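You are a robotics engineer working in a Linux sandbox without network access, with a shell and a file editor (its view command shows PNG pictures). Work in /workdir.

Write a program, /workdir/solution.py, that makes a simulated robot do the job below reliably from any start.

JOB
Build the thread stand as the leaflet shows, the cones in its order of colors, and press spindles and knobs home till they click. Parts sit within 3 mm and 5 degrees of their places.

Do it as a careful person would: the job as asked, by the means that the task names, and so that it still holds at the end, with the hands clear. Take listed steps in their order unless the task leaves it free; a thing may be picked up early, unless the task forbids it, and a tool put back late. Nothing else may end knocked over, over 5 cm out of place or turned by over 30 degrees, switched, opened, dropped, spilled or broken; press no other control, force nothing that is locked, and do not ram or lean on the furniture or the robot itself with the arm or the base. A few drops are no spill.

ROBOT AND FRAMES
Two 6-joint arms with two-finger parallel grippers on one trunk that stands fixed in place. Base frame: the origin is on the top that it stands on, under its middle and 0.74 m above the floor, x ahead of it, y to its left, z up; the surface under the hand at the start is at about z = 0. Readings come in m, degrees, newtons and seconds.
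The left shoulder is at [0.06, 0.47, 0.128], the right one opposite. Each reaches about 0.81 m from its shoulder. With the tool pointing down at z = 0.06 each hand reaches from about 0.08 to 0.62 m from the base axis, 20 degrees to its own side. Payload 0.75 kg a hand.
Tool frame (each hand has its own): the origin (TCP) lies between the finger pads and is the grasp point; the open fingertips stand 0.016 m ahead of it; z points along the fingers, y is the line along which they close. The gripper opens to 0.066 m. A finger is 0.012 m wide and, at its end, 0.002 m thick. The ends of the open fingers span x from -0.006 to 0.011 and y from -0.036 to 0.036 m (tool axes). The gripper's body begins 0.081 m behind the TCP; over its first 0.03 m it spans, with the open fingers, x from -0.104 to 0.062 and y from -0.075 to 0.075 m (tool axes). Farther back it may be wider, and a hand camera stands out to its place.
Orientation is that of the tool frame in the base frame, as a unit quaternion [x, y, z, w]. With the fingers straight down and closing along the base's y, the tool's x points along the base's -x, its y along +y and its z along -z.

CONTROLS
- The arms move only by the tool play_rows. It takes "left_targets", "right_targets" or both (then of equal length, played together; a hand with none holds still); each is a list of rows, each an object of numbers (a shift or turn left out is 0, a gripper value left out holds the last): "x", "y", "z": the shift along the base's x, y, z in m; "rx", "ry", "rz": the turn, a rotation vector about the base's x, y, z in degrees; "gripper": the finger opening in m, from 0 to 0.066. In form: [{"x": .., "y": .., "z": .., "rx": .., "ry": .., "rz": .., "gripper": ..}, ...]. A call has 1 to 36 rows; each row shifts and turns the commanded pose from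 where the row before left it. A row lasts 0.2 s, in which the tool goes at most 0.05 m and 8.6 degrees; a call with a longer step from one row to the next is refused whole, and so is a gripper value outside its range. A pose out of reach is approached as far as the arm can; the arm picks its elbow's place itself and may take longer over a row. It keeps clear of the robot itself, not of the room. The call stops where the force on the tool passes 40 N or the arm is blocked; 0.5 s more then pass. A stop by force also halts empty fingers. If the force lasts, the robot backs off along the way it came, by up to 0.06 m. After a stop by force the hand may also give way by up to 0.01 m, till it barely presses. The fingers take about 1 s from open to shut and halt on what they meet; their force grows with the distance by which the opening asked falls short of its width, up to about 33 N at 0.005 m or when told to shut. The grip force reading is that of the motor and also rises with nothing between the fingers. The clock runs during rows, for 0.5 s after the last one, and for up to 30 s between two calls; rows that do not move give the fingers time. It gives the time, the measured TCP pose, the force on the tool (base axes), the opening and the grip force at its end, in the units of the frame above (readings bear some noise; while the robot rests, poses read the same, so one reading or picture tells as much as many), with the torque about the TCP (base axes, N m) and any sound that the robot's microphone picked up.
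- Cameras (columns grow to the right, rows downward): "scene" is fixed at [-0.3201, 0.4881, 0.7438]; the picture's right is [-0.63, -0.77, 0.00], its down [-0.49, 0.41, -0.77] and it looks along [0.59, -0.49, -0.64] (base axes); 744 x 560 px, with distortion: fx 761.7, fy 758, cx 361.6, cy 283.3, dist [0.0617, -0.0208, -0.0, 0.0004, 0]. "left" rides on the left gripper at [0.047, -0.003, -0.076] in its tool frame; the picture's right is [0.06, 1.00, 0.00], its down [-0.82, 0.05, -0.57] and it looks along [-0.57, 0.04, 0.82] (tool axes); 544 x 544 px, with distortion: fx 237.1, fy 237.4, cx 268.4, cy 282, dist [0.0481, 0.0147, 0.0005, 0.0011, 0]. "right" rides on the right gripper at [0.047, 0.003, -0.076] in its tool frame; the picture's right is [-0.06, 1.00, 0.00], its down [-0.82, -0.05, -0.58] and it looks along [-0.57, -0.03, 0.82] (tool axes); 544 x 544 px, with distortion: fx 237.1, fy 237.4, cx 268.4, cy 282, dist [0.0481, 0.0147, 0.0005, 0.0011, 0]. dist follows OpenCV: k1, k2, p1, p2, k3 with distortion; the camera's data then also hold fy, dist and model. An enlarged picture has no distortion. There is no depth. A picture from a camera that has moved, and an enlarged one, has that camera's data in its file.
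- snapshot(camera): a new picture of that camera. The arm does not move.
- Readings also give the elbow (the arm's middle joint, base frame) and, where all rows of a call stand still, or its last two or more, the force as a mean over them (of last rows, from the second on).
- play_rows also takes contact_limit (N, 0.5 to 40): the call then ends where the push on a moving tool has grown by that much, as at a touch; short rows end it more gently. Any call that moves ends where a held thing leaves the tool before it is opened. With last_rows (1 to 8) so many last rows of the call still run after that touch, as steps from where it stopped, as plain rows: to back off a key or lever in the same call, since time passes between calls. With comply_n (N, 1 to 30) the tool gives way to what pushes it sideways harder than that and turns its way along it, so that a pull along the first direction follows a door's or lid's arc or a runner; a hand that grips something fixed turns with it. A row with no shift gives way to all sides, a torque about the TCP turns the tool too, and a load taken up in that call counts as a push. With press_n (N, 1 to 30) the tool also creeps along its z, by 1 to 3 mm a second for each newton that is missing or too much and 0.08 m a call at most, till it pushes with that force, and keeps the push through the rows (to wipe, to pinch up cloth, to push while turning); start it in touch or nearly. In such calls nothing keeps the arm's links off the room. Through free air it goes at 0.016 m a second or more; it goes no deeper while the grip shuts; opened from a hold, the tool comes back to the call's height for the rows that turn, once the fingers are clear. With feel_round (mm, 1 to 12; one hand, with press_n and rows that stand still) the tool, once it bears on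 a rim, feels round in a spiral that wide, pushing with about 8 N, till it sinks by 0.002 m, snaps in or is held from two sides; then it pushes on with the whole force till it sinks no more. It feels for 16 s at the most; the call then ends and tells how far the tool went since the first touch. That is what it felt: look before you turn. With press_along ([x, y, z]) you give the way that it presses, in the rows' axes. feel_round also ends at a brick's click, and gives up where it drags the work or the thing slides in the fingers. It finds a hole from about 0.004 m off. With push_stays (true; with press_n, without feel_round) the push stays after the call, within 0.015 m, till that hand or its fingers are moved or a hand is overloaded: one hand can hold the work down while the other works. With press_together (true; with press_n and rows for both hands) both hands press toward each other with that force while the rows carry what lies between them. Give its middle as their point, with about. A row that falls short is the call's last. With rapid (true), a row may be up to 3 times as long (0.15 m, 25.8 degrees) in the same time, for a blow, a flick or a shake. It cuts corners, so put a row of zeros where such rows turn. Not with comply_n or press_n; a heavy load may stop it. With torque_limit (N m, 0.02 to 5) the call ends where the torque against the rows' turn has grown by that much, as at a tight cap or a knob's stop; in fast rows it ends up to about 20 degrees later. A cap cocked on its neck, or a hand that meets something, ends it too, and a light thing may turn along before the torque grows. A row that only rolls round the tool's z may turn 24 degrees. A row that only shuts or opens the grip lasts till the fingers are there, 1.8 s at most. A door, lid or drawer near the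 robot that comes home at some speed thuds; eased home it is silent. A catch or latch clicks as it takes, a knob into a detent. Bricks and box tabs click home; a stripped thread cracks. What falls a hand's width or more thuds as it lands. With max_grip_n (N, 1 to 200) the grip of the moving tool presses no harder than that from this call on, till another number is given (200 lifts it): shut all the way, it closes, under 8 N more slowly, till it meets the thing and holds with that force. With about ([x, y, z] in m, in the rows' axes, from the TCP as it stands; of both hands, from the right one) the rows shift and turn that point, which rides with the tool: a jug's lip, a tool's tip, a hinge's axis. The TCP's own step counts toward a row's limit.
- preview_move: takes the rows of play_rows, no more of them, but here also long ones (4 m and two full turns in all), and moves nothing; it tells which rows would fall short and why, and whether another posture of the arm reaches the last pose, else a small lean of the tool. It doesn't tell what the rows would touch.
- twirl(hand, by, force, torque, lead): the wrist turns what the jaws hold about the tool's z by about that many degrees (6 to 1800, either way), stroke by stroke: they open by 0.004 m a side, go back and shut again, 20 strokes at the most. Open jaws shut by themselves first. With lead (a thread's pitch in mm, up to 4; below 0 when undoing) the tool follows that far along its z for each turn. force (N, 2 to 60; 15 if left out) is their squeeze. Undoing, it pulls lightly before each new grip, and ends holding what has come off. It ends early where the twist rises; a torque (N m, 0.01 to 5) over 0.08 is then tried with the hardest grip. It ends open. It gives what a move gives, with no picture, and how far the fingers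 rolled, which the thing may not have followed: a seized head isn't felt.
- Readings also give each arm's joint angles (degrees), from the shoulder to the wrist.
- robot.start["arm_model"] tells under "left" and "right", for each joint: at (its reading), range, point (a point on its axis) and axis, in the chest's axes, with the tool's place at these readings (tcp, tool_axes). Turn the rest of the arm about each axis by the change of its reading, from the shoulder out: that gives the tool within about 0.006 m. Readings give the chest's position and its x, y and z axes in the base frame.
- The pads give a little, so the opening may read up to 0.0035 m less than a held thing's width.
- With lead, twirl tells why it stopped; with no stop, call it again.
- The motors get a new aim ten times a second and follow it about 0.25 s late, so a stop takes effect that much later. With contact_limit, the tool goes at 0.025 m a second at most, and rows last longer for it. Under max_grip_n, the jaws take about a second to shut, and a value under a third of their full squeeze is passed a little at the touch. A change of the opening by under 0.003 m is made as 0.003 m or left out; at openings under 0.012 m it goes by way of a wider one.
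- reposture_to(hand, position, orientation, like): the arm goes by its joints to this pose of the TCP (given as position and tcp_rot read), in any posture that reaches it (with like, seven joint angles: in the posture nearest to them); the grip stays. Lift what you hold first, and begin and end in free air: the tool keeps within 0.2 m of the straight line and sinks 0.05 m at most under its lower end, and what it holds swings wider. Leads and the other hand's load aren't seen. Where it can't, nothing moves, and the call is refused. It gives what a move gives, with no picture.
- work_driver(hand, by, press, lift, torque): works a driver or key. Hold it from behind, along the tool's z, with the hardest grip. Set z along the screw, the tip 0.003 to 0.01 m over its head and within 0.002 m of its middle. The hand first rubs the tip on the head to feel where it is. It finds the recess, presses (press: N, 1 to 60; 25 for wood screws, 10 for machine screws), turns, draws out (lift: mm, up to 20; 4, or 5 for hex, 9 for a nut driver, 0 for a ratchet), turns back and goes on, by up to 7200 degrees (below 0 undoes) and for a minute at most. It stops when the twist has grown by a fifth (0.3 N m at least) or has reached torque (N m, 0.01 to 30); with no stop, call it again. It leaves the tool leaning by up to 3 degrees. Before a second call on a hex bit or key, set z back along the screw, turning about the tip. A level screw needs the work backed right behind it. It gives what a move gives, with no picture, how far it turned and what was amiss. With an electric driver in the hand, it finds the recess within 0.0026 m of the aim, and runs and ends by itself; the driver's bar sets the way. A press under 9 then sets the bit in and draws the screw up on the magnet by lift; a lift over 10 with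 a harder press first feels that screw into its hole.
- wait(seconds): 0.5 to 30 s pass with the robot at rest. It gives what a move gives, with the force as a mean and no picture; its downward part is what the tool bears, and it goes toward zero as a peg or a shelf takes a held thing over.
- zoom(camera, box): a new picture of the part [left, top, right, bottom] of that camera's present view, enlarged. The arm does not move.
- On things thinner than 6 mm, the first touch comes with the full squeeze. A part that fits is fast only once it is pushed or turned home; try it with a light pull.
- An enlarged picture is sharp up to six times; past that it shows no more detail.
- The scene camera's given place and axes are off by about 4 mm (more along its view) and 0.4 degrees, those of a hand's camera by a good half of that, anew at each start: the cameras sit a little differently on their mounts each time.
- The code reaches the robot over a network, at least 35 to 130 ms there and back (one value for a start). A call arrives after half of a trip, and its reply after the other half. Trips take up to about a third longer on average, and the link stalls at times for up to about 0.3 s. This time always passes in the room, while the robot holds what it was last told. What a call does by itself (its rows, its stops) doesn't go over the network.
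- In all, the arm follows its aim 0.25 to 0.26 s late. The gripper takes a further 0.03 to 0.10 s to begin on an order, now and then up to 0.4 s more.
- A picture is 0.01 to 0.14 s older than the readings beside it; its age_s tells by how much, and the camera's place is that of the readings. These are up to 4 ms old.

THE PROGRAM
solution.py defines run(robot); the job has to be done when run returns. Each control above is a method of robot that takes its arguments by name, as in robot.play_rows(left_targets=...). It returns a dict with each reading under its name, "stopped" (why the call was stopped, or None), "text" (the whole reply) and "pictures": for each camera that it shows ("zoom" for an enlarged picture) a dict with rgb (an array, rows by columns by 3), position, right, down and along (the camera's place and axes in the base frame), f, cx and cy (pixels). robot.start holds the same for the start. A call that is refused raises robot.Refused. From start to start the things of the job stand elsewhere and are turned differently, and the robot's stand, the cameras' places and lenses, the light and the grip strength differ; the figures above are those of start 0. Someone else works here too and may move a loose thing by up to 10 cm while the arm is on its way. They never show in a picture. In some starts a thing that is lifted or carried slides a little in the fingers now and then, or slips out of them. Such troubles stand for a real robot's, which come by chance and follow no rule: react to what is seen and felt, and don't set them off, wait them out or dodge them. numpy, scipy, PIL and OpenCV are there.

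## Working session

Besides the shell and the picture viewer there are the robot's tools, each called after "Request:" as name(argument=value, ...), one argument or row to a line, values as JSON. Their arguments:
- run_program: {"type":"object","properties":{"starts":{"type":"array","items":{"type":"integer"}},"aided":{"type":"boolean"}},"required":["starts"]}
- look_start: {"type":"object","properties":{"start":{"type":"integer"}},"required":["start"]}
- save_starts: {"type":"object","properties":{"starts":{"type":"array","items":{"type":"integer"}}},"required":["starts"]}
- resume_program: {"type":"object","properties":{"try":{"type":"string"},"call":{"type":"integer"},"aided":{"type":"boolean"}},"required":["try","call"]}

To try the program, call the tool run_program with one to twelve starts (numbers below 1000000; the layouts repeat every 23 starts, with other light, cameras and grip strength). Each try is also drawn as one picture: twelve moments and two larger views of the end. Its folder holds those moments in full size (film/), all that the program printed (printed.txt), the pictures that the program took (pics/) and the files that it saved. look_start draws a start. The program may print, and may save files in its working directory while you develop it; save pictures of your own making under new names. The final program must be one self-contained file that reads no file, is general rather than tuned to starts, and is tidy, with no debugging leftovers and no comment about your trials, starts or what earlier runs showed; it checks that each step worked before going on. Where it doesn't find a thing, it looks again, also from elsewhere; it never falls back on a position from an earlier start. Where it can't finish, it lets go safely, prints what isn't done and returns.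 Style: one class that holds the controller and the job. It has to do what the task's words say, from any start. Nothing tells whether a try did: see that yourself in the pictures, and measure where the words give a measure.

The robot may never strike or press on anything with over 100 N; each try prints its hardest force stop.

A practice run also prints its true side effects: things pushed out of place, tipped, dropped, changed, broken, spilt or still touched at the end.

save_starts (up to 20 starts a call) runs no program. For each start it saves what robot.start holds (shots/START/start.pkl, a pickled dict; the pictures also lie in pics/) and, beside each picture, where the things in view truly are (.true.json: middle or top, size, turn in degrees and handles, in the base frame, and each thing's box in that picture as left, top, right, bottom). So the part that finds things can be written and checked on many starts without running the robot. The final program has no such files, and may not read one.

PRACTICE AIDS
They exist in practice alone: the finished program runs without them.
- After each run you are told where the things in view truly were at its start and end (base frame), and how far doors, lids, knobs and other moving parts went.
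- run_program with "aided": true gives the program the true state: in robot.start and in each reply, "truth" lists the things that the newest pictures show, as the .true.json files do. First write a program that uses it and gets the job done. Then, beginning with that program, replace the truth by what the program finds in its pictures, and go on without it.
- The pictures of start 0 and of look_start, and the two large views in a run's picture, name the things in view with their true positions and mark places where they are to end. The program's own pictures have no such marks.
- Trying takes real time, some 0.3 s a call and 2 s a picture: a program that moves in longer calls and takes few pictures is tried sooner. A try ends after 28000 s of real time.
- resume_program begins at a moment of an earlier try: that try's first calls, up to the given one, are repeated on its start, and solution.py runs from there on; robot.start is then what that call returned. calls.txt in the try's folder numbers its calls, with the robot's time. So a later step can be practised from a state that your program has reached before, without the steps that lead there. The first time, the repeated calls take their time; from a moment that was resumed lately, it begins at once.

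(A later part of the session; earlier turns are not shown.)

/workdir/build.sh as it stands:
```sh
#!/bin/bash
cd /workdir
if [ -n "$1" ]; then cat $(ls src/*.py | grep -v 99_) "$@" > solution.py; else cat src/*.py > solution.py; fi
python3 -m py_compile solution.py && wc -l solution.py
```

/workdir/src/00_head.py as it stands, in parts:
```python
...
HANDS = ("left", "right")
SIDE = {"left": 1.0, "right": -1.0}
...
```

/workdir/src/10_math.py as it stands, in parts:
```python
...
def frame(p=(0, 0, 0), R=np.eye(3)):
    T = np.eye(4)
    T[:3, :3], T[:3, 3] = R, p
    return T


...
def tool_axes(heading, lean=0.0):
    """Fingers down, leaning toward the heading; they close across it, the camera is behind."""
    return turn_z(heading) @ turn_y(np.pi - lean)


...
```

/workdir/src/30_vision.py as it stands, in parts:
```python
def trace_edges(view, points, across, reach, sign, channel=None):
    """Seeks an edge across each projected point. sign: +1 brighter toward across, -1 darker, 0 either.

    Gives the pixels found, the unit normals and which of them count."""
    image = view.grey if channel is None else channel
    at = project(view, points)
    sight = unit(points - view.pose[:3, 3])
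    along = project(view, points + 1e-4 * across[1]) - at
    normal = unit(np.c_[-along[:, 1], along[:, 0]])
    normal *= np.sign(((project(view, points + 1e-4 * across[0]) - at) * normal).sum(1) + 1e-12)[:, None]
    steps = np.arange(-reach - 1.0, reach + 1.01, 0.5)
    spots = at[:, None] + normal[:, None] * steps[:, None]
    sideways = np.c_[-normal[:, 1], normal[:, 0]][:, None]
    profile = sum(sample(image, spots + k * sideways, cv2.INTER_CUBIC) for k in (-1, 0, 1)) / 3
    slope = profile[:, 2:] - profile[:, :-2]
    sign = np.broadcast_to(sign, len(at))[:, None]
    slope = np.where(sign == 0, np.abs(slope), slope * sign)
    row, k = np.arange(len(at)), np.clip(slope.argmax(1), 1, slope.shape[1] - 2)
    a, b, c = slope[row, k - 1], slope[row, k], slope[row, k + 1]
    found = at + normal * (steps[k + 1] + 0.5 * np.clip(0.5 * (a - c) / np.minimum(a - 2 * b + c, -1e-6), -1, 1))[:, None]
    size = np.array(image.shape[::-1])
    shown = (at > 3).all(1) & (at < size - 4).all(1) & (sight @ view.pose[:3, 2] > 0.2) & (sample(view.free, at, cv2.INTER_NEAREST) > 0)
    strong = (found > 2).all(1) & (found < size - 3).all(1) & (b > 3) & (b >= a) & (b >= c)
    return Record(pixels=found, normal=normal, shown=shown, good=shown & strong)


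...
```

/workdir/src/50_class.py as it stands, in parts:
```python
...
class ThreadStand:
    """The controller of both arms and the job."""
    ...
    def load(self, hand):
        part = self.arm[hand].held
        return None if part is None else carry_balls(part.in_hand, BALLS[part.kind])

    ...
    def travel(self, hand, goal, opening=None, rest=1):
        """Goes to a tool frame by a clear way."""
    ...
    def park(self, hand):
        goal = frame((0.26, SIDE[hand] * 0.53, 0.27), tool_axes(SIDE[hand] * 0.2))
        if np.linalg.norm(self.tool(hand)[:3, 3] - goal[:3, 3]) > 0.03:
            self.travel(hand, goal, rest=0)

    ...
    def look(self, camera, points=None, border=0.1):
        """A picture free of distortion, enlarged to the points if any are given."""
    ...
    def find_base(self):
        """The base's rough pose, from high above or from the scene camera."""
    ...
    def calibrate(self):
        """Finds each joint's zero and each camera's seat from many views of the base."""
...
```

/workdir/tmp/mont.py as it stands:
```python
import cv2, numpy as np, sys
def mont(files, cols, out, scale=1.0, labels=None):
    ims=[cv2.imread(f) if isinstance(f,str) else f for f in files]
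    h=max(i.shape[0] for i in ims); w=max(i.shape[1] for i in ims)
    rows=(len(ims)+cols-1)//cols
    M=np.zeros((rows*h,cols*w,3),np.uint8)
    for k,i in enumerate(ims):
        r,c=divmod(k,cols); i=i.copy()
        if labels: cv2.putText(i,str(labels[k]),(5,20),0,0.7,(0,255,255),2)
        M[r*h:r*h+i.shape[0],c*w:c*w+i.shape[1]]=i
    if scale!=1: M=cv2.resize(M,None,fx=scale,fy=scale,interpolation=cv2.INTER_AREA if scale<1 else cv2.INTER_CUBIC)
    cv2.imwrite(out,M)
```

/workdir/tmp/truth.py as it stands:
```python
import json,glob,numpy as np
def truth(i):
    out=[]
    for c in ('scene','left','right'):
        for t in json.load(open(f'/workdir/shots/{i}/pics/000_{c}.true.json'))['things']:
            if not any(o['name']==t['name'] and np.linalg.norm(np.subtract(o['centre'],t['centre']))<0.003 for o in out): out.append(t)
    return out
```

```bash
cd /workdir && cat src/50_class.py exp/t1.py tmp/off.py
```

```text
class Trouble(Exception):
    """A step that did not work out."""


class ThreadStand:
    """The controller of both arms and the job."""

    def __init__(self, robot):
        self.robot, self.state = robot, robot.start
        self.lens = {name: picture for name, picture in robot.start["pictures"].items()}
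        self.arm = {hand: self.new_arm(hand) for hand in HANDS}
        self.base = None
        self.parts = []
        self.fixtures = {"trunk": np.r_[balls_between((0, 0, 0.03), (0, 0, 0.06), 0.055), balls_between((0, 0, 0.095), (-0.154, 0, 0.563), 0.025)]}
        for hand, arm in self.arm.items():
            foot = arm.shoulder * (1, 1, 0)
            self.fixtures[hand] = np.r_[balls_between(foot + 0.03 * UP, foot + 0.13 * UP, 0.07), carry_balls(frame(foot), balls_in_ring(0.09, 0.005, 0.015, 30))]
        self.sounds = []

    # ---- Arms

    def new_arm(self, hand):
        picture = self.lens[hand]
        arm = Record(shoulder=np.add(self.state["arm_model"][hand]["point"][1], self.state["chest position"]).round(3),
                     zero=np.zeros(6), lead=np.zeros(6), held=None, opening=OPEN)
        arm.told_mount = arm.mount = inverse(self.reading(hand)) @ self.camera_frame(picture)
        return arm

    @staticmethod
    def camera_frame(picture):
        u, _, vt = np.linalg.svd(np.stack([picture["right"], picture["down"], picture["along"]], 1))
        return frame(picture["position"], u @ vt)

    def reading(self, hand):
        return frame(self.state[hand + "_position"], Rotation.from_quat(self.state[hand + "_tcp_rot"]).as_matrix())

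    def joints(self, hand):
        """The true joint angles: those read, plus each joint's calibrated zero."""
        arm = self.arm[hand]
        return arm_angles(arm.shoulder, self.reading(hand)) + arm.zero

    def tool(self, hand, q=None):
        return arm_points(self.arm[hand].shoulder, self.joints(hand) if q is None else q)[2]

    def solve(self, hand, T):
        """Joint angles for a tool frame, or None beyond the arm's reach."""
        q = arm_angles(self.arm[hand].shoulder, T)
        return q if (q > JOINT_LOW).all() and (q < JOINT_HIGH).all() else None

    def play(self, hand, rows, **options):
        try:
            self.state = self.robot.play_rows(**{hand + "_targets": rows}, **options)
        except self.robot.Refused as refusal:
            raise Trouble(f"a move was refused ({refusal})")
        self.heard(self.state)
        return self.state["stopped"]

    def heard(self, reply):
        self.sounds += [str(value) for key, value in reply.items() if "sound" in key or "heard" in key]

    def drive(self, hand, path, rest=0, opening=None, pressing=False, **options):
        """Runs through joint angles, one row each, leading each moving joint by its friction."""
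        arm = self.arm[hand]
        q = self.joints(hand)
        aim = q + arm.lead
        lead, before, rows = arm.lead.copy(), q, []
        T = self.tool(hand, aim - arm.zero)
        for after in path:
            lead = np.where(np.abs(after - before) > np.radians(0.02), FRICTION * np.sign(after - before), lead)
            aim, before = after + lead, after
            last, T = T, self.tool(hand, aim - arm.zero)
            step = np.r_[T[:3, 3] - last[:3, 3], np.degrees(turn_vector(T[:3, :3] @ last[:3, :3].T))]
            n = int(np.ceil(max(np.linalg.norm(step[:3]) / 0.049, np.linalg.norm(step[3:]) / 8.4, 1e-6)))
            rows += [dict(zip(("x", "y", "z", "rx", "ry", "rz"), map(float, step / n)))] * n
        if opening is not None:
            rows[0], arm.opening = dict(rows[0], gripper=float(opening)), opening
        rows += [{}] * rest
        stopped = None
        while rows and not stopped:
            stopped, rows = self.play(hand, rows[:36], **options), rows[36:]
        if stopped:
            arm.lead = np.zeros(6)
        else:
            arm.lead = aim - self.joints(hand)
            if not pressing:
                arm.lead = np.clip(arm.lead, -1.2 * FRICTION, 1.2 * FRICTION)
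        return stopped

    def glide(self, hand, goal, speed=0.05, **options):
        """Moves the tool along a straight line to a frame."""
        T = self.tool(hand)
        shift, swing = goal[:3, 3] - T[:3, 3], turn_vector(goal[:3, :3] @ T[:3, :3].T)
        n = int(np.ceil(max(np.linalg.norm(shift), 0.25 * np.linalg.norm(swing), 1e-6) / (0.2 * speed)))
        path = [arm_angles(self.arm[hand].shoulder, frame(T[:3, 3] + s * shift, turn(s * swing) @ T[:3, :3])) for s in np.arange(1, n + 1) / n]
        return self.drive(hand, path, **options)

    def settle(self, hand, goal, point=(0, 0, 0), within=0.0006, tries=6):
        """Nudges the tool till a point of it lies where the goal frame puts it, judged across the table."""
        for _ in range(tries):
            miss = carry(goal, point) - carry(self.tool(hand), point)
            if np.linalg.norm(miss * (1, 1, 0.5)) < within:
                break
            T = self.tool(hand)
            askew = np.linalg.norm(turn_vector(goal[:3, :3] @ T[:3, :3].T)) > 0.008
            self.glide(hand, goal if askew else shifted(T, miss), speed=0.04)
        return np.linalg.norm((carry(goal, point) - carry(self.tool(hand), point))[:2])

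    def grip(self, hand, opening, **options):
        self.arm[hand].opening = opening
        self.play(hand, [{"gripper": float(opening)}], **options)
        return self.state[hand + "_grip_width"]

    # ---- Keeping clear

    def obstacles(self, hand, without=()):
        balls = [b for name, b in self.fixtures.items() if name not in without]
        balls += [carry_balls(p.pose, BALLS[p.kind]) for p in self.parts
                  if p.pose is not None and p.hand is None and not any(p is w for w in without)]
        if self.base is not None and "base" not in without:
            balls.append(carry_balls(self.base, BALLS["base"]))
        other = HANDS[hand == "left"]
        elbow, wrist, T = arm_points(self.arm[other].shoulder, self.joints(other))
        balls += [balls_between(self.arm[other].shoulder, elbow, 0.06), balls_between(elbow, wrist, 0.06),
                  balls_between(wrist, T[:3, 3], 0.06), [[*carry(T, (0, 0, -0.1)), 0.13]]]
        return np.concatenate(balls)

    def gap(self, hand, q, balls, boxes, load=None):
        """The least distance of the arm, its hand and its load from the balls and the table."""
        shoulder = self.arm[hand].shoulder
        elbow, wrist, T = arm_points(shoulder, q)
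        middle, half = boxes
        gaps = [gap_to_boxes(boxes, T, balls), (carry(T, middle)[:, 2] - half @ np.abs(T[2, :3])).min() + 0.006]
        far = balls[np.linalg.norm(balls[:, :3] - shoulder, axis=1) > 0.17]
        gaps += [gap_to_link(shoulder, elbow, 0.035, far), gap_to_link(elbow, wrist, 0.032, far)]
        if load is not None:
            load = carry_balls(T, load)
            gaps += [gap_to_balls(load, balls), (load[:, 2] - load[:, 3]).min()]
        return min(gaps)

    def load(self, hand):
        part = self.arm[hand].held
        return None if part is None else carry_balls(part.in_hand, BALLS[part.kind])

    def width(self, hand):
        return min(self.state[hand + "_grip_width"], OPEN)

    def route(self, hand, goal, opening=None, margin=0.02):
        """Joint angles of a clear way to the goal's joint angles, or None."""
        arm, start = self.arm[hand], self.joints(hand)
        balls, load = self.obstacles(hand), self.load(hand)
        boxes = hand_boxes(max(self.width(hand), opening or 0))
        ends = [(self.tool(hand, q)[:3, 3], self.gap(hand, q, balls, boxes, load)) for q in (start, goal)]

        def raised(q, z, inward):
            T = self.tool(hand, q)
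            T[:2, 3] += inward * unit((arm.shoulder - T[:3, 3])[:2])
            T[2, 3] = max(T[2, 3], z)
            return np.clip(arm_angles(arm.shoulder, T), JOINT_LOW, JOINT_HIGH)

        def clear(a, b):
            for s in np.random.default_rng(0).permutation(np.linspace(0, 1, int(np.abs(b - a) @ (0.6, 0.6, 0.5, 0.25, 0.25, 0.12) / 0.012) + 2)):
                q = a + s * (b - a)
                p = self.tool(hand, q)[:3, 3]
                need = min([margin] + [g - 0.002 + 0.1 * np.linalg.norm(p - end) for end, g in ends])
                if self.gap(hand, q, balls, boxes, load) < need:
                    return False
            return True

        if clear(start, goal):
            return [goal]
        low = min(end[2] for end, _ in ends)
        for inward in (0.0, 0.06, -0.06, 0.12):
            for z in np.arange(low + 0.04, 0.43, 0.03):
                a, b = raised(start, z, inward), raised(goal, z, inward)
                if clear(a, b) and clear(start, a) and clear(b, goal):
                    return [a, b, goal]
        rng = np.random.default_rng(1)
        trees = ([[start]], [[goal]])
        for n in range(400):
            mine, theirs = trees[n % 2], trees[1 - n % 2]
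            branch = mine[rng.integers(len(mine))]
            T = self.tool(hand, branch[-1] + rng.normal(0, (0, 0, 0, 0.1, 0.1, 0.5)))
            q = self.solve(hand, shifted(T, rng.normal((0, 0, 0.03), 0.05)))
            if q is not None and clear(branch[-1], q):
                mine.append(branch + [q])
                other = min(theirs, key=lambda b: np.abs(b[-1] - q) @ (0.6, 0.6, 0.5, 0.25, 0.25, 0.12))
                if clear(q, other[-1]):
                    way = mine[-1] + other[::-1]
                    return (way[::-1] if n % 2 else way)[1:]
        return None

    def travel(self, hand, goal, opening=None, rest=1):
        """Goes to a tool frame by a clear way."""
        q = self.solve(hand, goal)
        way = None if q is None else self.route(hand, q, opening)
        if way is None:
            raise Trouble(f"no clear way for the {hand} hand")
        speed, path, before = 0.026 if self.arm[hand].held else 0.04, [], self.joints(hand)
        for after in way:
            frames = [self.tool(hand, before + s * (after - before)) for s in np.linspace(0, 1, 5)]
            rows = sum(max(np.linalg.norm(a[:3, 3] - b[:3, 3]) / speed, np.linalg.norm(turn_vector(a[:3, :3] @ b[:3, :3].T)) / 0.125)
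                       for a, b in zip(frames, frames[1:]))
            if rows > 0.02:
                n = int(np.ceil(rows)) + 2
                shares = np.cumsum(np.minimum(np.minimum(np.arange(n), np.arange(n)[::-1]) + 1, 3))
                path += [before + s * (after - before) for s in shares / shares[-1]]
                before = after
        stopped = self.drive(hand, path or [q], rest=rest, opening=opening)
        if stopped or np.linalg.norm(self.tool(hand)[:3, 3] - goal[:3, 3]) > 0.015:
            raise Trouble(f"the {hand} hand did not get there ({stopped})")

    def park(self, hand):
        goal = frame((0.26, SIDE[hand] * 0.53, 0.27), tool_axes(SIDE[hand] * 0.2))
        if np.linalg.norm(self.tool(hand)[:3, 3] - goal[:3, 3]) > 0.03:
            self.travel(hand, goal, rest=0)

    # ---- Cameras

    def look(self, camera, points=None, border=0.1):
        """A picture free of distortion, enlarged to the points if any are given."""
        lens = self.lens[camera]
        size = np.array(lens["rgb"].shape[1::-1], float)
        box = np.r_[0, 0, size]
        if points is not None:
            pose = self.camera_frame(lens) if camera == "scene" else self.tool(camera) @ self.arm[camera].mount
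            c = carry(inverse(pose), points)
            n = c[:, :2] / np.maximum(c[:, 2:], 0.3 * np.linalg.norm(c, axis=1, keepdims=True))
            r2 = (n ** 2).sum(1, keepdims=True)
            k1, k2 = lens.get("dist", (0, 0))[:2]
            pixels = np.clip(n * (1 + k1 * r2 + k2 * r2 ** 2) * lens["f"] + (lens["cx"], lens["cy"]), 0, size)
            half = size * np.clip((np.ptp(pixels, axis=0) / size).max() * (1 + 2 * border), 1 / 6, 1) / 2
            middle = np.clip((pixels.min(0) + pixels.max(0)) / 2, half, size - half)
            box = np.clip(np.r_[middle - half, middle + half], 0, np.r_[size, size])
        picture = self.robot.zoom(camera=camera, box=[round(float(b), 1) for b in box])["pictures"]["zoom"]
        return self.make_view(camera, picture)

    def make_view(self, camera, picture):
        rgb = np.ascontiguousarray(picture["rgb"])
        view = Record(camera=camera, rgb=rgb, grey=rgb.astype(np.float32).mean(2), f=picture["f"], centre=np.array([picture["cx"], picture["cy"]]),
                      pose=self.camera_frame(picture), free=np.ones(rgb.shape[:2], np.uint8))
        if camera in HANDS:
            arm = self.arm[camera]
            view.read_joints = arm_angles(arm.shoulder, view.pose @ inverse(arm.told_mount))
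            view.tool = self.tool(camera, view.read_joints + arm.zero)
            view.pose = view.tool @ arm.mount
            w = self.width(camera) / 2
            for s in (-1, 1):
                corners = [(x, s * (w + y), z) for z, xs, ys in ((0.018, (-0.007, 0.011), (-0.001, 0.004)), (-0.03, (-0.025, 0.027), (0.001, 0.03)),
                                                                 (-0.045, (-0.03, 0.03), (0.002, 0.03)), (-0.072, (-0.022, 0.022), (0.003, 0.03)))
                           for x in xs for y in ys]
                outline = np.clip(project(view, carry(view.tool, corners)), -3e4, 3e4).astype(np.int32)
                cv2.fillConvexPoly(view.free, cv2.convexHull(outline), 0)
        return view

    # ---- Calibration

    def find_base(self):
        """The base's rough pose, from high above or from the scene camera."""
        for hand, x, y, heading in (("left", 0.22, 0.1, 0.0), ("right", 0.22, -0.1, 0.0), ("left", 0.12, 0.12, -0.3),
                                    ("right", 0.3, -0.13, 0.3), ("left", 0.3, 0.16, -0.3), ("right", 0.12, -0.14, 0.3)):
            self.park(HANDS[hand == "left"])
            self.travel(hand, frame((x, y, 0.29), tool_axes(heading)))
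            for camera in (hand, "scene"):
                fit = spot_base(self.look(camera))
                if fit:
                    return level_pose((*fit.pose[:2, 3], np.arctan2(fit.pose[1, 0], fit.pose[0, 0])), BASE_TOP)
        raise Trouble("the base was not found")

    def calibration_frames(self, hand):
        """Tool frames that show the base with the wrist set in many ways."""
        shoulder, side = self.arm[hand].shoulder, SIDE[hand]
        for heading, lean, tip, height, aside in ((0, 0, 0, 0.22, 0.04), (75, 0, 0, 0.22, 0.03), (-60, 0, 0, 0.22, 0.05), (0, 0, 0, 0.3, 0.1),
                                                  (-30, 25, 0, 0.22, 0.0), (-70, 35, 0, 0.22, -0.04), (-120, 0, 0, 0.22, 0.05), (-60, 10, 25, 0.22, 0.0),
                                                  (-60, 10, -25, 0.22, 0.0), (20, -15, 0, 0.22, 0.03), (-90, 15, 0, 0.27, 0.0), (-10, 30, 0, 0.24, 0.08)):
            R = turn_z(side * np.radians(heading)) @ turn(np.radians([tip, 0, 0])) @ tool_axes(0, np.radians(lean))
            sight = R @ unit(np.array([-0.2, 0, 1.0]))
            target = self.base[:3, 3] + (0, side * aside, 0)
            T = frame(target + sight * (height - BASE_TOP) / sight[2] + 0.03 * R[:, 0] * (-1, -1, 0), R)
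            T[0, 3] = np.clip(T[0, 3], 0.08, 0.36)
            for _ in range(8):
                if self.solve(hand, T) is not None:
                    yield T
                    break
                T = shifted(T, 0.015 * unit((shoulder - T[:3, 3]) * (1, 1, 0)))

    def calibrate(self):
        """Finds each joint's zero and each camera's seat from many views of the base."""
        shots = []
        corners = [(x, y, 0) for x in (-0.18, 0.18) for y in (-0.06, 0.05)]
        for hand in HANDS:
            self.park(HANDS[hand == "left"])
            for T in self.calibration_frames(hand):
                try:
                    self.travel(hand, T, rest=2)
                except Trouble:
                    continue
                view = self.look(hand, carry(self.base, corners))
                fit = spot_base(view)
                if fit:
                    shots.append(Record(hand=hand, q=view.read_joints, base=inverse(view.pose) @ fit.pose,
                                        root=np.linalg.cholesky(np.linalg.inv(fit.cover + np.diag(np.square([2e-4] * 3 + [8e-4] * 3)))).T))
                    self.fit_arms(shots)
        self.shots = shots
        if min(sum(s.hand == hand for s in shots) for hand in HANDS) < 4:
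            raise Trouble("too few views of the base to calibrate the arms")

    def fit_arms(self, shots):
        spread = np.tile([0.015, 0.008, 0.008, 0.025, 0.025, 0.025, 0.0025, 0.0025, 0.0025, 0.004, 0.004, 0.004], 2)
        first = {hand: 12 * k for k, hand in enumerate(HANDS)}

        def mount(x, hand):
            return self.arm[hand].told_mount @ frame(x[first[hand] + 6:][:3], turn(x[first[hand] + 9:][:3]))

        def misses(x):
            mounts, base, out = {hand: mount(x, hand) for hand in HANDS}, inverse(level_pose(x[24:], BASE_TOP)), [x[:24] / spread]
            for s in shots:
                D = base @ self.tool(s.hand, s.q + x[first[s.hand]:][:6]) @ mounts[s.hand] @ s.base
                out.append(s.root @ np.r_[D[:3, 3], cv2.Rodrigues(D[:3, :3])[0].ravel()])
            return np.concatenate(out)

        x = np.r_[getattr(self, "zeros", np.zeros(24)), self.base[:2, 3], np.arctan2(self.base[1, 0], self.base[0, 0])]
        fit = least_squares(misses, x, x_scale=0.01, loss="soft_l1", f_scale=2.5, max_nfev=25)
        self.zeros, self.base = fit.x[:24], level_pose(fit.x[24:], BASE_TOP)
        self.misses = fit.fun[24:].reshape(-1, 6)
        for hand, arm in self.arm.items():
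            arm.zero, arm.mount = fit.x[first[hand]:][:6], mount(fit.x, hand)


import pickle, time
def run(robot):
    np.set_printoptions(precision=2,suppress=True,linewidth=200)
    s=ThreadStand(robot)
    s.base=s.find_base(); print(s.base[:3,3]*1e3, s.state['t'])
    s.calibrate()
    print('t',s.state['t'],'base',carry(s.base,(0,-.006,0))*1e3,np.degrees(np.arctan2(s.base[1,0],s.base[0,0])))
    for h in HANDS: print(h,sum(x.hand==h for x in s.shots),np.degrees(s.arm[h].zero),(inverse(s.arm[h].told_mount)@s.arm[h].mount)[:3,3]*1e3)
    print('rms',np.sqrt((s.misses**2).mean(0)),'max',abs(s.misses).max())
    pickle.dump((s.shots,s.arm,s.base),open('cal.pkl','wb'))
import sys,pickle,glob,json,re,os; sys.path.insert(0,'/workdir/tmp')
import numpy as np
exec(''.join(open(f).read() for f in sorted(glob.glob('/workdir/src/[0-8]*.py'))))
from truth import truth
from mont import mont
np.set_printoptions(precision=2,suppress=True,linewidth=200)
def loadpic(path):
    j=json.load(open(path[:-4]+'.json')); j={k:(np.array(v,float) if isinstance(v,list) else v) for k,v in j.items()}
    j['rgb']=cv2.imread(path)[:,:,::-1].copy(); return j
class Fake:
    Refused=Exception
    def __init__(s,st): s.start=pickle.load(open(f'/workdir/shots/{st%23}/start.pkl','rb'))
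```

```bash
cd /workdir && cat tmp/truth.py && python3 - <<'E'
import json,glob
for f in sorted(glob.glob('shots/2/pics/*.true.json')):
    print(f)
    d=json.load(open(f))
    for t in (d if isinstance(d,list) else d.get('things',d)): print('  ',t)
E
ls runs; tail -5 runs/011_start2/calls.txt
```

```text
import json,glob,numpy as np
def truth(i):
    out=[]
    for c in ('scene','left','right'):
        for t in json.load(open(f'/workdir/shots/{i}/pics/000_{c}.true.json'))['things']:
            if not any(o['name']==t['name'] and np.linalg.norm(np.subtract(o['centre'],t['centre']))<0.003 for o in out): out.append(t)
    return out
shots/2/pics/000_left.true.json
   {'name': 'thread stand base', 'centre': [0.296, -0.018, 0.011], 'size': [0.336, 0.084, 0.021], 'yaw': -89.0, 'tilt': 0, 'foot_top_z': [0.0, 0.021], 'box': [-45, -32, 60, 79]}
   {'name': 'felt pad', 'centre': [0.382, -0.292, 0.005], 'size': [0.048, 0.048, 0.01], 'yaw': 57.0, 'tilt': 0, 'foot_top_z': [0.0, 0.01]}
   {'name': 'embroidery cone', 'centre': [0.507, -0.227, 0.035], 'size': [0.044, 0.042, 0.07], 'yaw': 78.0, 'tilt': 0, 'foot_top_z': [0.0, 0.07]}
   {'name': 'felt pad', 'centre': [0.082, -0.218, 0.005], 'size': [0.048, 0.048, 0.01], 'yaw': 67.0, 'tilt': 0, 'foot_top_z': [0.0, 0.01]}
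   {'name': 'embroidery cone', 'centre': [0.123, 0.105, 0.035], 'size': [0.044, 0.042, 0.07], 'yaw': -98.0, 'tilt': 0, 'foot_top_z': [0.0, 0.07]}
   {'name': 'felt pad', 'centre': [0.198, -0.353, 0.005], 'size': [0.048, 0.048, 0.01], 'yaw': 115.0, 'tilt': 0, 'foot_top_z': [0.0, 0.01]}
   {'name': 'embroidery cone', 'centre': [0.387, 0.191, 0.035], 'size': [0.044, 0.042, 0.07], 'yaw': 109.0, 'tilt': 0, 'foot_top_z': [0.0, 0.07], 'box': [64, 119, 137, 166]}
   {'name': 'felt pad', 'centre': [0.27, -0.433, 0.005], 'size': [0.048, 0.048, 0.01], 'yaw': -153.0, 'tilt': 0, 'foot_top_z': [0.0, 0.01]}
   {'name': 'embroidery cone', 'centre': [0.396, 0.303, 0.035], 'size': [0.044, 0.042, 0.07], 'yaw': 81.0, 'tilt': 0, 'foot_top_z': [0.0, 0.07], 'box': [181, 142, 227, 186]}
   {'name': 'thread guide bar', 'centre': [0.466, -0.022, 0.017], 'size': [0.32, 0.022, 0.009], 'yaw': -92.0, 'tilt': 0, 'foot_top_z': [0.012, 0.021], 'box': [-16, 186, 91, 219]}
   {'name': 'guide post', 'centre': [0.319, 0.344, 0.091], 'size': [0.012, 0.012, 0.171], 'yaw': -116.0, 'tilt': 0, 'foot_top_z': [0.005, 0.176], 'box': [189, 23, 245, 93]}
   {'name': 'guide post', 'centre': [0.279, 0.263, 0.091], 'size': [0.012, 0.012, 0.171], 'yaw': -116.0, 'tilt': 0, 'foot_top_z': [0.005, 0.176], 'box': [119, -8, 157, 21]}
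   {'name': 'spindle', 'centre': [0.279, 0.363, 0.053], 'size': [0.012, 0.012, 0.096], 'yaw': -116.0, 'tilt': 0, 'foot_top_z': [0.005, 0.101], 'box': [246, -1, 266, 38]}
   {'name': 'spindle', 'centre': [0.259, 0.323, 0.053], 'size': [0.012, 0.012, 0.096], 'yaw': -116.0, 'tilt': 0, 'foot_top_z': [0.005, 0.101]}
   {'name': 'spindle', 'centre': [0.239, 0.283, 0.053], 'size': [0.012, 0.012, 0.096], 'yaw': -116.0, 'tilt': 0, 'foot_top_z': [0.005, 0.101]}
   {'name': 'spindle', 'centre': [0.299, 0.303, 0.053], 'size': [0.012, 0.012, 0.096], 'yaw': -116.0, 'tilt': 0, 'foot_top_z': [0.005, 0.101], 'box': [156, 4, 201, 60]}
shots/2/pics/000_right.true.json
   {'name': 'thread stand base', 'centre': [0.296, -0.018, 0.011], 'size': [0.336, 0.084, 0.021], 'yaw': -89.0, 'tilt': 0, 'foot_top_z': [0.0, 0.021], 'box': [97, -33, 582, 172]}
   {'name': 'felt pad', 'centre': [0.382, -0.292, 0.005], 'size': [0.048, 0.048, 0.01], 'yaw': 57.0, 'tilt': 0, 'foot_top_z': [0.0, 0.01], 'box': [44, 190, 98, 235]}
   {'name': 'embroidery cone', 'centre': [0.507, -0.227, 0.035], 'size': [0.044, 0.042, 0.07], 'yaw': 78.0, 'tilt': 0, 'foot_top_z': [0.0, 0.07], 'box': [167, 291, 179, 313]}
   {'name': 'felt pad', 'centre': [0.082, -0.218, 0.005], 'size': [0.048, 0.048, 0.01], 'yaw': 67.0, 'tilt': 0, 'foot_top_z': [0.0, 0.01]}
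   {'name': 'embroidery cone', 'centre': [0.123, 0.105, 0.035], 'size': [0.044, 0.042, 0.07], 'yaw': -98.0, 'tilt': 0, 'foot_top_z': [0.0, 0.07]}
   {'name': 'felt pad', 'centre': [0.198, -0.353, 0.005], 'size': [0.048, 0.048, 0.01], 'yaw': 115.0, 'tilt': 0, 'foot_top_z': [0.0, 0.01]}
   {'name': 'embroidery cone', 'centre': [0.387, 0.191, 0.035], 'size': [0.044, 0.042, 0.07], 'yaw': 109.0, 'tilt': 0, 'foot_top_z': [0.0, 0.07], 'box': [478, 162, 557, 224]}
   {'name': 'felt pad', 'centre': [0.27, -0.433, 0.005], 'size': [0.048, 0.048, 0.01], 'yaw': -153.0, 'tilt': 0, 'foot_top_z': [0.0, 0.01]}
   {'name': 'embroidery cone', 'centre': [0.396, 0.303, 0.035], 'size': [0.044, 0.042, 0.07], 'yaw': 81.0, 'tilt': 0, 'foot_top_z': [0.0, 0.07]}
   {'name': 'thread guide bar', 'centre': [0.466, -0.022, 0.017], 'size': [0.32, 0.022, 0.009], 'yaw': -92.0, 'tilt': 0, 'foot_top_z': [0.012, 0.021], 'box': [180, 259, 362, 281]}
   {'name': 'guide post', 'centre': [0.319, 0.344, 0.091], 'size': [0.012, 0.012, 0.171], 'yaw': -116.0, 'tilt': 0, 'foot_top_z': [0.005, 0.176]}
   {'name': 'guide post', 'centre': [0.279, 0.263, 0.091], 'size': [0.012, 0.012, 0.171], 'yaw': -116.0, 'tilt': 0, 'foot_top_z': [0.005, 0.176]}
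   {'name': 'spindle', 'centre': [0.279, 0.363, 0.053], 'size': [0.012, 0.012, 0.096], 'yaw': -116.0, 'tilt': 0, 'foot_top_z': [0.005, 0.101]}
   {'name': 'spindle', 'centre': [0.259, 0.323, 0.053], 'size': [0.012, 0.012, 0.096], 'yaw': -116.0, 'tilt': 0, 'foot_top_z': [0.005, 0.101]}
   {'name': 'spindle', 'centre': [0.239, 0.283, 0.053], 'size': [0.012, 0.012, 0.096], 'yaw': -116.0, 'tilt': 0, 'foot_top_z': [0.005, 0.101]}
   {'name': 'spindle', 'centre': [0.299, 0.303, 0.053], 'size': [0.012, 0.012, 0.096], 'yaw': -116.0, 'tilt': 0, 'foot_top_z': [0.005, 0.101]}
shots/2/pics/000_scene.true.json
   {'name': 'thread stand base', 'centre': [0.296, -0.018, 0.011], 'size': [0.336, 0.084, 0.021], 'yaw': -89.0, 'tilt': 0, 'foot_top_z': [0.0, 0.021], 'box': [313, 190, 520, 338]}
   {'name': 'felt pad', 'centre': [0.382, -0.292, 0.005], 'size': [0.048, 0.048, 0.01], 'yaw': 57.0, 'tilt': 0, 'foot_top_z': [0.0, 0.01], 'box': [504, 140, 534, 165]}
   {'name': 'embroidery cone', 'centre': [0.507, -0.227, 0.035], 'size': [0.044, 0.042, 0.07], 'yaw': 78.0, 'tilt': 0, 'foot_top_z': [0.0, 0.07], 'box': [429, 97, 453, 135]}
   {'name': 'felt pad', 'centre': [0.082, -0.218, 0.005], 'size': [0.048, 0.048, 0.01], 'yaw': 67.0, 'tilt': 0, 'foot_top_z': [0.0, 0.01], 'box': [602, 281, 637, 311]}
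   {'name': 'embroidery cone', 'centre': [0.123, 0.105, 0.035], 'size': [0.044, 0.042, 0.07], 'yaw': -98.0, 'tilt': 0, 'foot_top_z': [0.0, 0.07], 'box': [408, 361, 441, 407]}
   {'name': 'felt pad', 'centre': [0.198, -0.353, 0.005], 'size': [0.048, 0.048, 0.01], 'yaw': 115.0, 'tilt': 0, 'foot_top_z': [0.0, 0.01], 'box': [610, 192, 643, 218]}
   {'name': 'embroidery cone', 'centre': [0.387, 0.191, 0.035], 'size': [0.044, 0.042, 0.07], 'yaw': 109.0, 'tilt': 0, 'foot_top_z': [0.0, 0.07], 'box': [254, 256, 285, 301]}
   {'name': 'felt pad', 'centre': [0.27, -0.433, 0.005], 'size': [0.048, 0.048, 0.01], 'yaw': -153.0, 'tilt': 0, 'foot_top_z': [0.0, 0.01], 'box': [613, 143, 644, 168]}
   {'name': 'embroidery cone', 'centre': [0.396, 0.303, 0.035], 'size': [0.044, 0.042, 0.07], 'yaw': 81.0, 'tilt': 0, 'foot_top_z': [0.0, 0.07], 'box': [180, 290, 215, 336]}
   {'name': 'thread guide bar', 'centre': [0.466, -0.022, 0.017], 'size': [0.32, 0.022, 0.009], 'yaw': -92.0, 'tilt': 0, 'foot_top_z': [0.012, 0.021], 'box': [269, 141, 441, 235]}
   {'name': 'guide post', 'centre': [0.319, 0.344, 0.091], 'size': [0.012, 0.012, 0.171], 'yaw': -116.0, 'tilt': 0, 'foot_top_z': [0.005, 0.176], 'box': [169, 308, 202, 373]}
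   {'name': 'guide post', 'centre': [0.279, 0.263, 0.091], 'size': [0.012, 0.012, 0.171], 'yaw': -116.0, 'tilt': 0, 'foot_top_z': [0.005, 0.176], 'box': [246, 298, 269, 363]}
   {'name': 'spindle', 'centre': [0.279, 0.363, 0.053], 'size': [0.012, 0.012, 0.096], 'yaw': -116.0, 'tilt': 0, 'foot_top_z': [0.005, 0.101], 'box': [181, 368, 203, 402]}
   {'name': 'spindle', 'centre': [0.259, 0.323, 0.053], 'size': [0.012, 0.012, 0.096], 'yaw': -116.0, 'tilt': 0, 'foot_top_z': [0.005, 0.101], 'box': [218, 363, 237, 398]}
   {'name': 'spindle', 'centre': [0.239, 0.283, 0.053], 'size': [0.012, 0.012, 0.096], 'yaw': -116.0, 'tilt': 0, 'foot_top_z': [0.005, 0.101], 'box': [255, 358, 271, 393]}
   {'name': 'spindle', 'centre': [0.299, 0.303, 0.053], 'size': [0.012, 0.012, 0.096], 'yaw': -116.0, 'tilt': 0, 'foot_top_z': [0.005, 0.101], 'box': [217, 332, 235, 368]}
003_start2
004_start5
005_start2
005_start21
006_start2
007_start2
008_start2
009_start1
010_start2
010_start5
011_start18
011_start22
011_start43
011_start6tail: cannot open 'runs/011_start2/calls.txt' for reading: No such file or directory
```

View /workdir/start0/pics/000_scene.png

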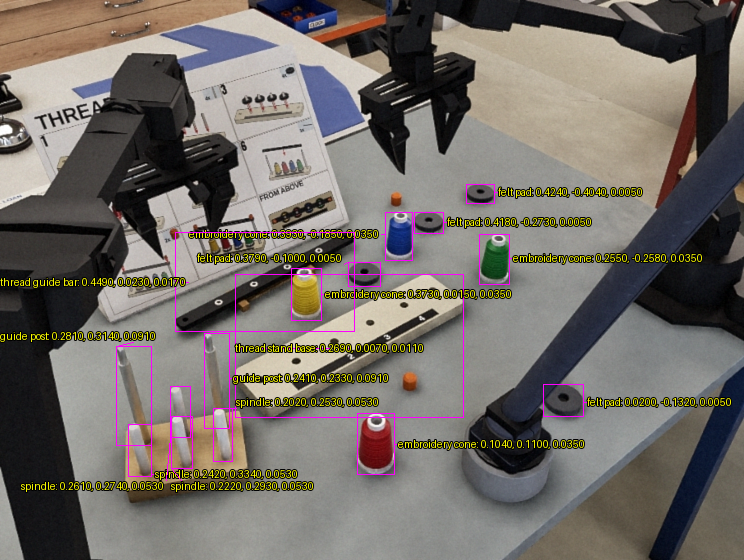

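```bash
cd /workdir && python3 - <<'E'
import sys; sys.path.insert(0,'tmp')
from mont import mont
mont([f'shots/{i}/pics/000_right.png' for i in range(23)],6,'tmp/m.png',0.55,[str(i) for i in range(23)])
E
```

```text
(no output)
```

View /workdir/tmp/m.png

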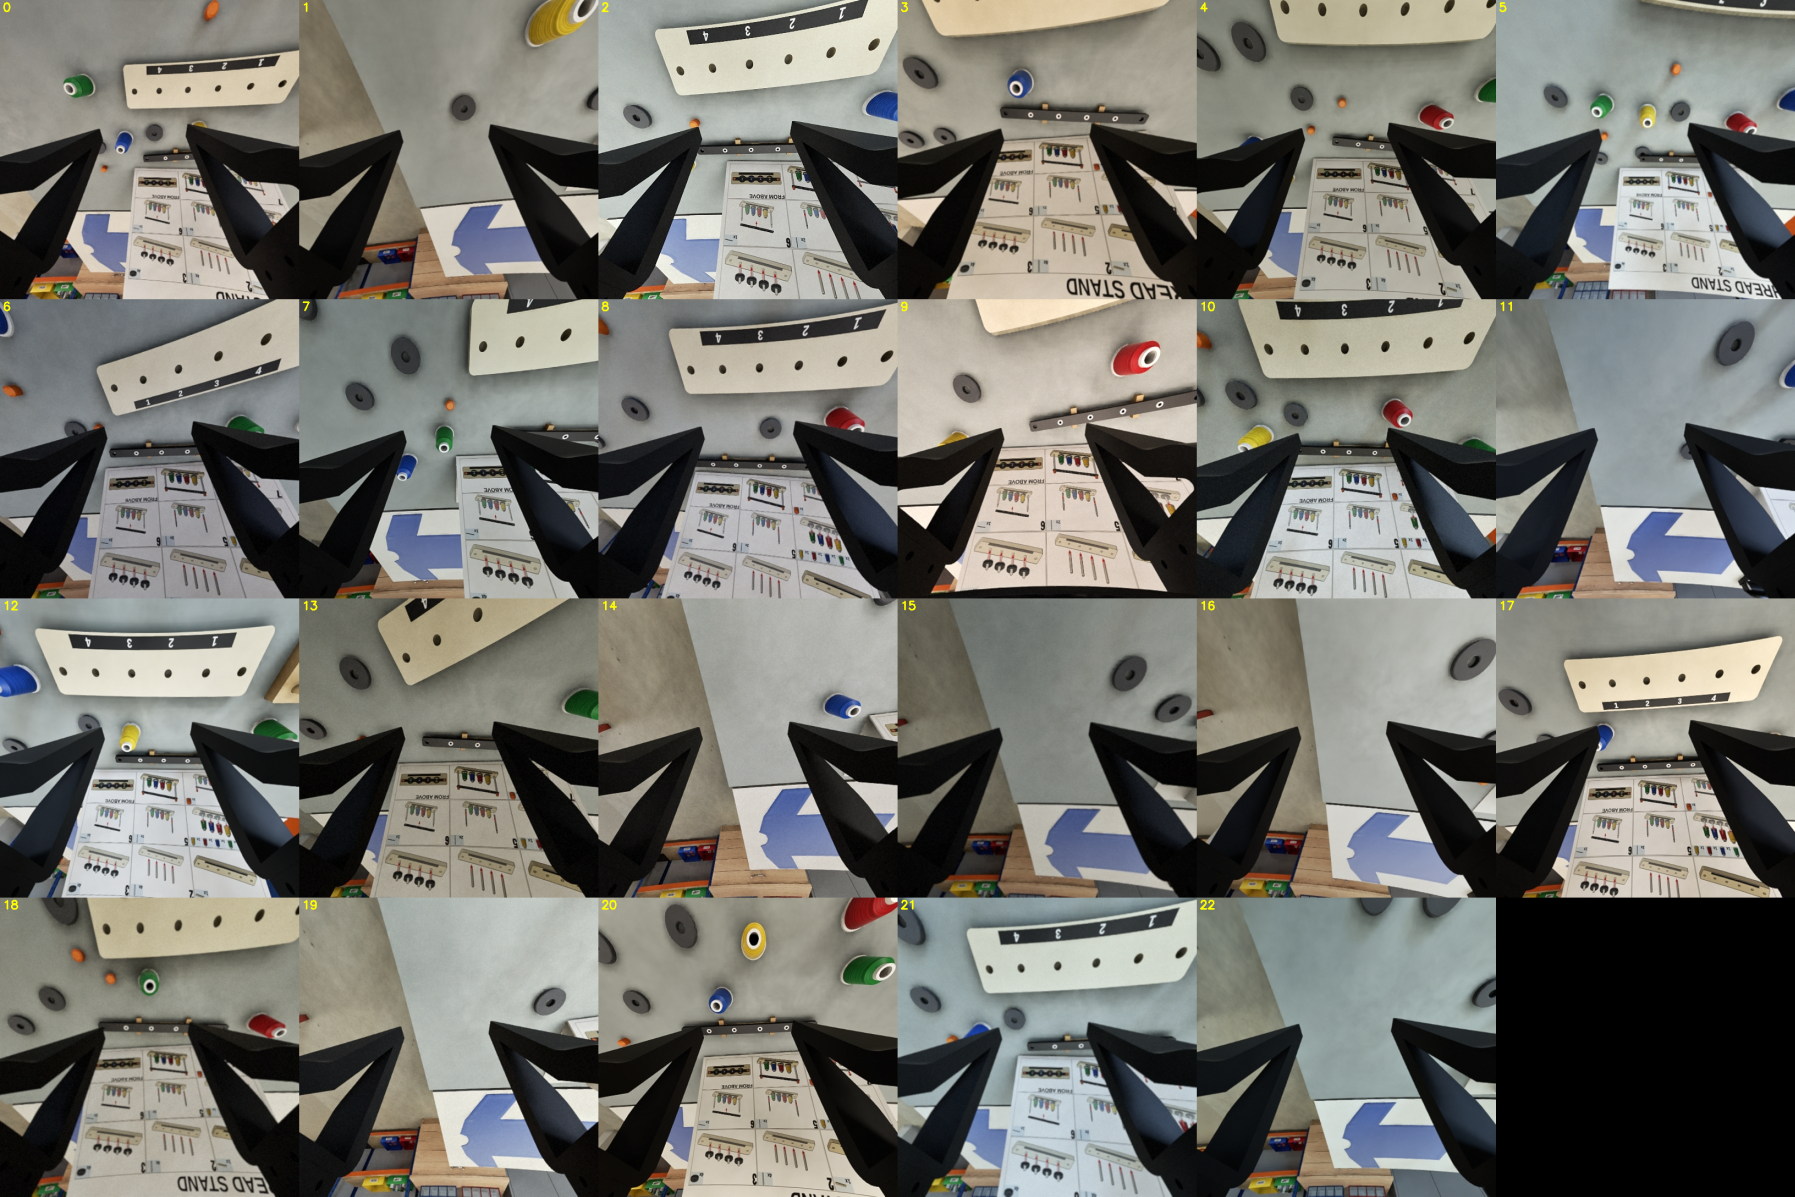

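```bash
cd /workdir && df -h . | tail -1 && python3 - <<'E'
import re
p='src/30_vision.py'; s=open(p).read()
s=s.replace("image = view.grey if channel is None else channel","image = view.light if channel is None else channel")
s=s.replace("& (b > 3) &","& (b > 0.4 + 0.02 * profile.mean(1)) &")
open(p,'w').write(s)
p='src/50_class.py'; s=open(p).read()
s=s.replace("""        if camera in HANDS:
            arm = self.arm[camera]
            view.read_joints""","""        view.light = 255 * (view.grey / 255) ** 2.1
        if camera in HANDS:
            arm = self.arm[camera]
            view.read_joints""")
open(p,'w').write(s)
E
cat > exp/dev.py <<'E'


import pickle, time, os
np.set_printoptions(precision=2,suppress=True,linewidth=200)
def pack(v):
    d={k:x for k,x in vars(v).items() if k in ('camera','f','centre','pose','tool','read_joints')}
    d['png']=cv2.imencode('.png',v.rgb)[1].tobytes(); d['free']=cv2.imencode('.png',v.free)[1].tobytes()
    return d
def save_state(s,name):
    d={k:v for k,v in vars(s).items() if k not in('robot',)}
    d['state']={k:v for k,v in s.state.items() if k!='pictures'}
    pickle.dump(d,open(name,'wb'))
def load_state(robot,path):
    s=ThreadStand.__new__(ThreadStand); vars(s).update(pickle.load(open(path,'rb'))); s.robot=robot
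    return s
E
cat > exp/t2.py <<'E'
def run(robot):
    s=ThreadStand(robot)
    s.base=s.find_base()
    s.calibrate()
    print('rms',np.sqrt((s.misses**2).mean(0)),'max',abs(s.misses).max(), len(s.shots))
    views=[]
    for hand in HANDS[::-1]:
        s.park(HANDS[hand=='left'])
        for x,y,z,h,l in ((0.13,0.24,0.28,0,0),(0.27,0.08,0.28,0,0),(0.3,0.3,0.28,0,0),(0.44,0.3,0.28,0,8),(0.4,0.1,0.28,0,12)):
            try: s.travel(hand,frame((x,SIDE[hand]*y,z),tool_axes(h,np.radians(l))),rest=2)
            except Trouble as e: print(e); continue
            views.append(pack(s.look(hand)))
    s.park('left')
    views.append(pack(s.look('scene')))
    pickle.dump(views,open('views.pkl','wb'))
    save_state(s,'state.pkl')
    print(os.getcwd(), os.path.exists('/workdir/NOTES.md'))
E
./build.sh exp/dev.py exp/t2.py
```

```text
/dev/vda        252G  1.7G   80G   3% /
717 solution.py
```

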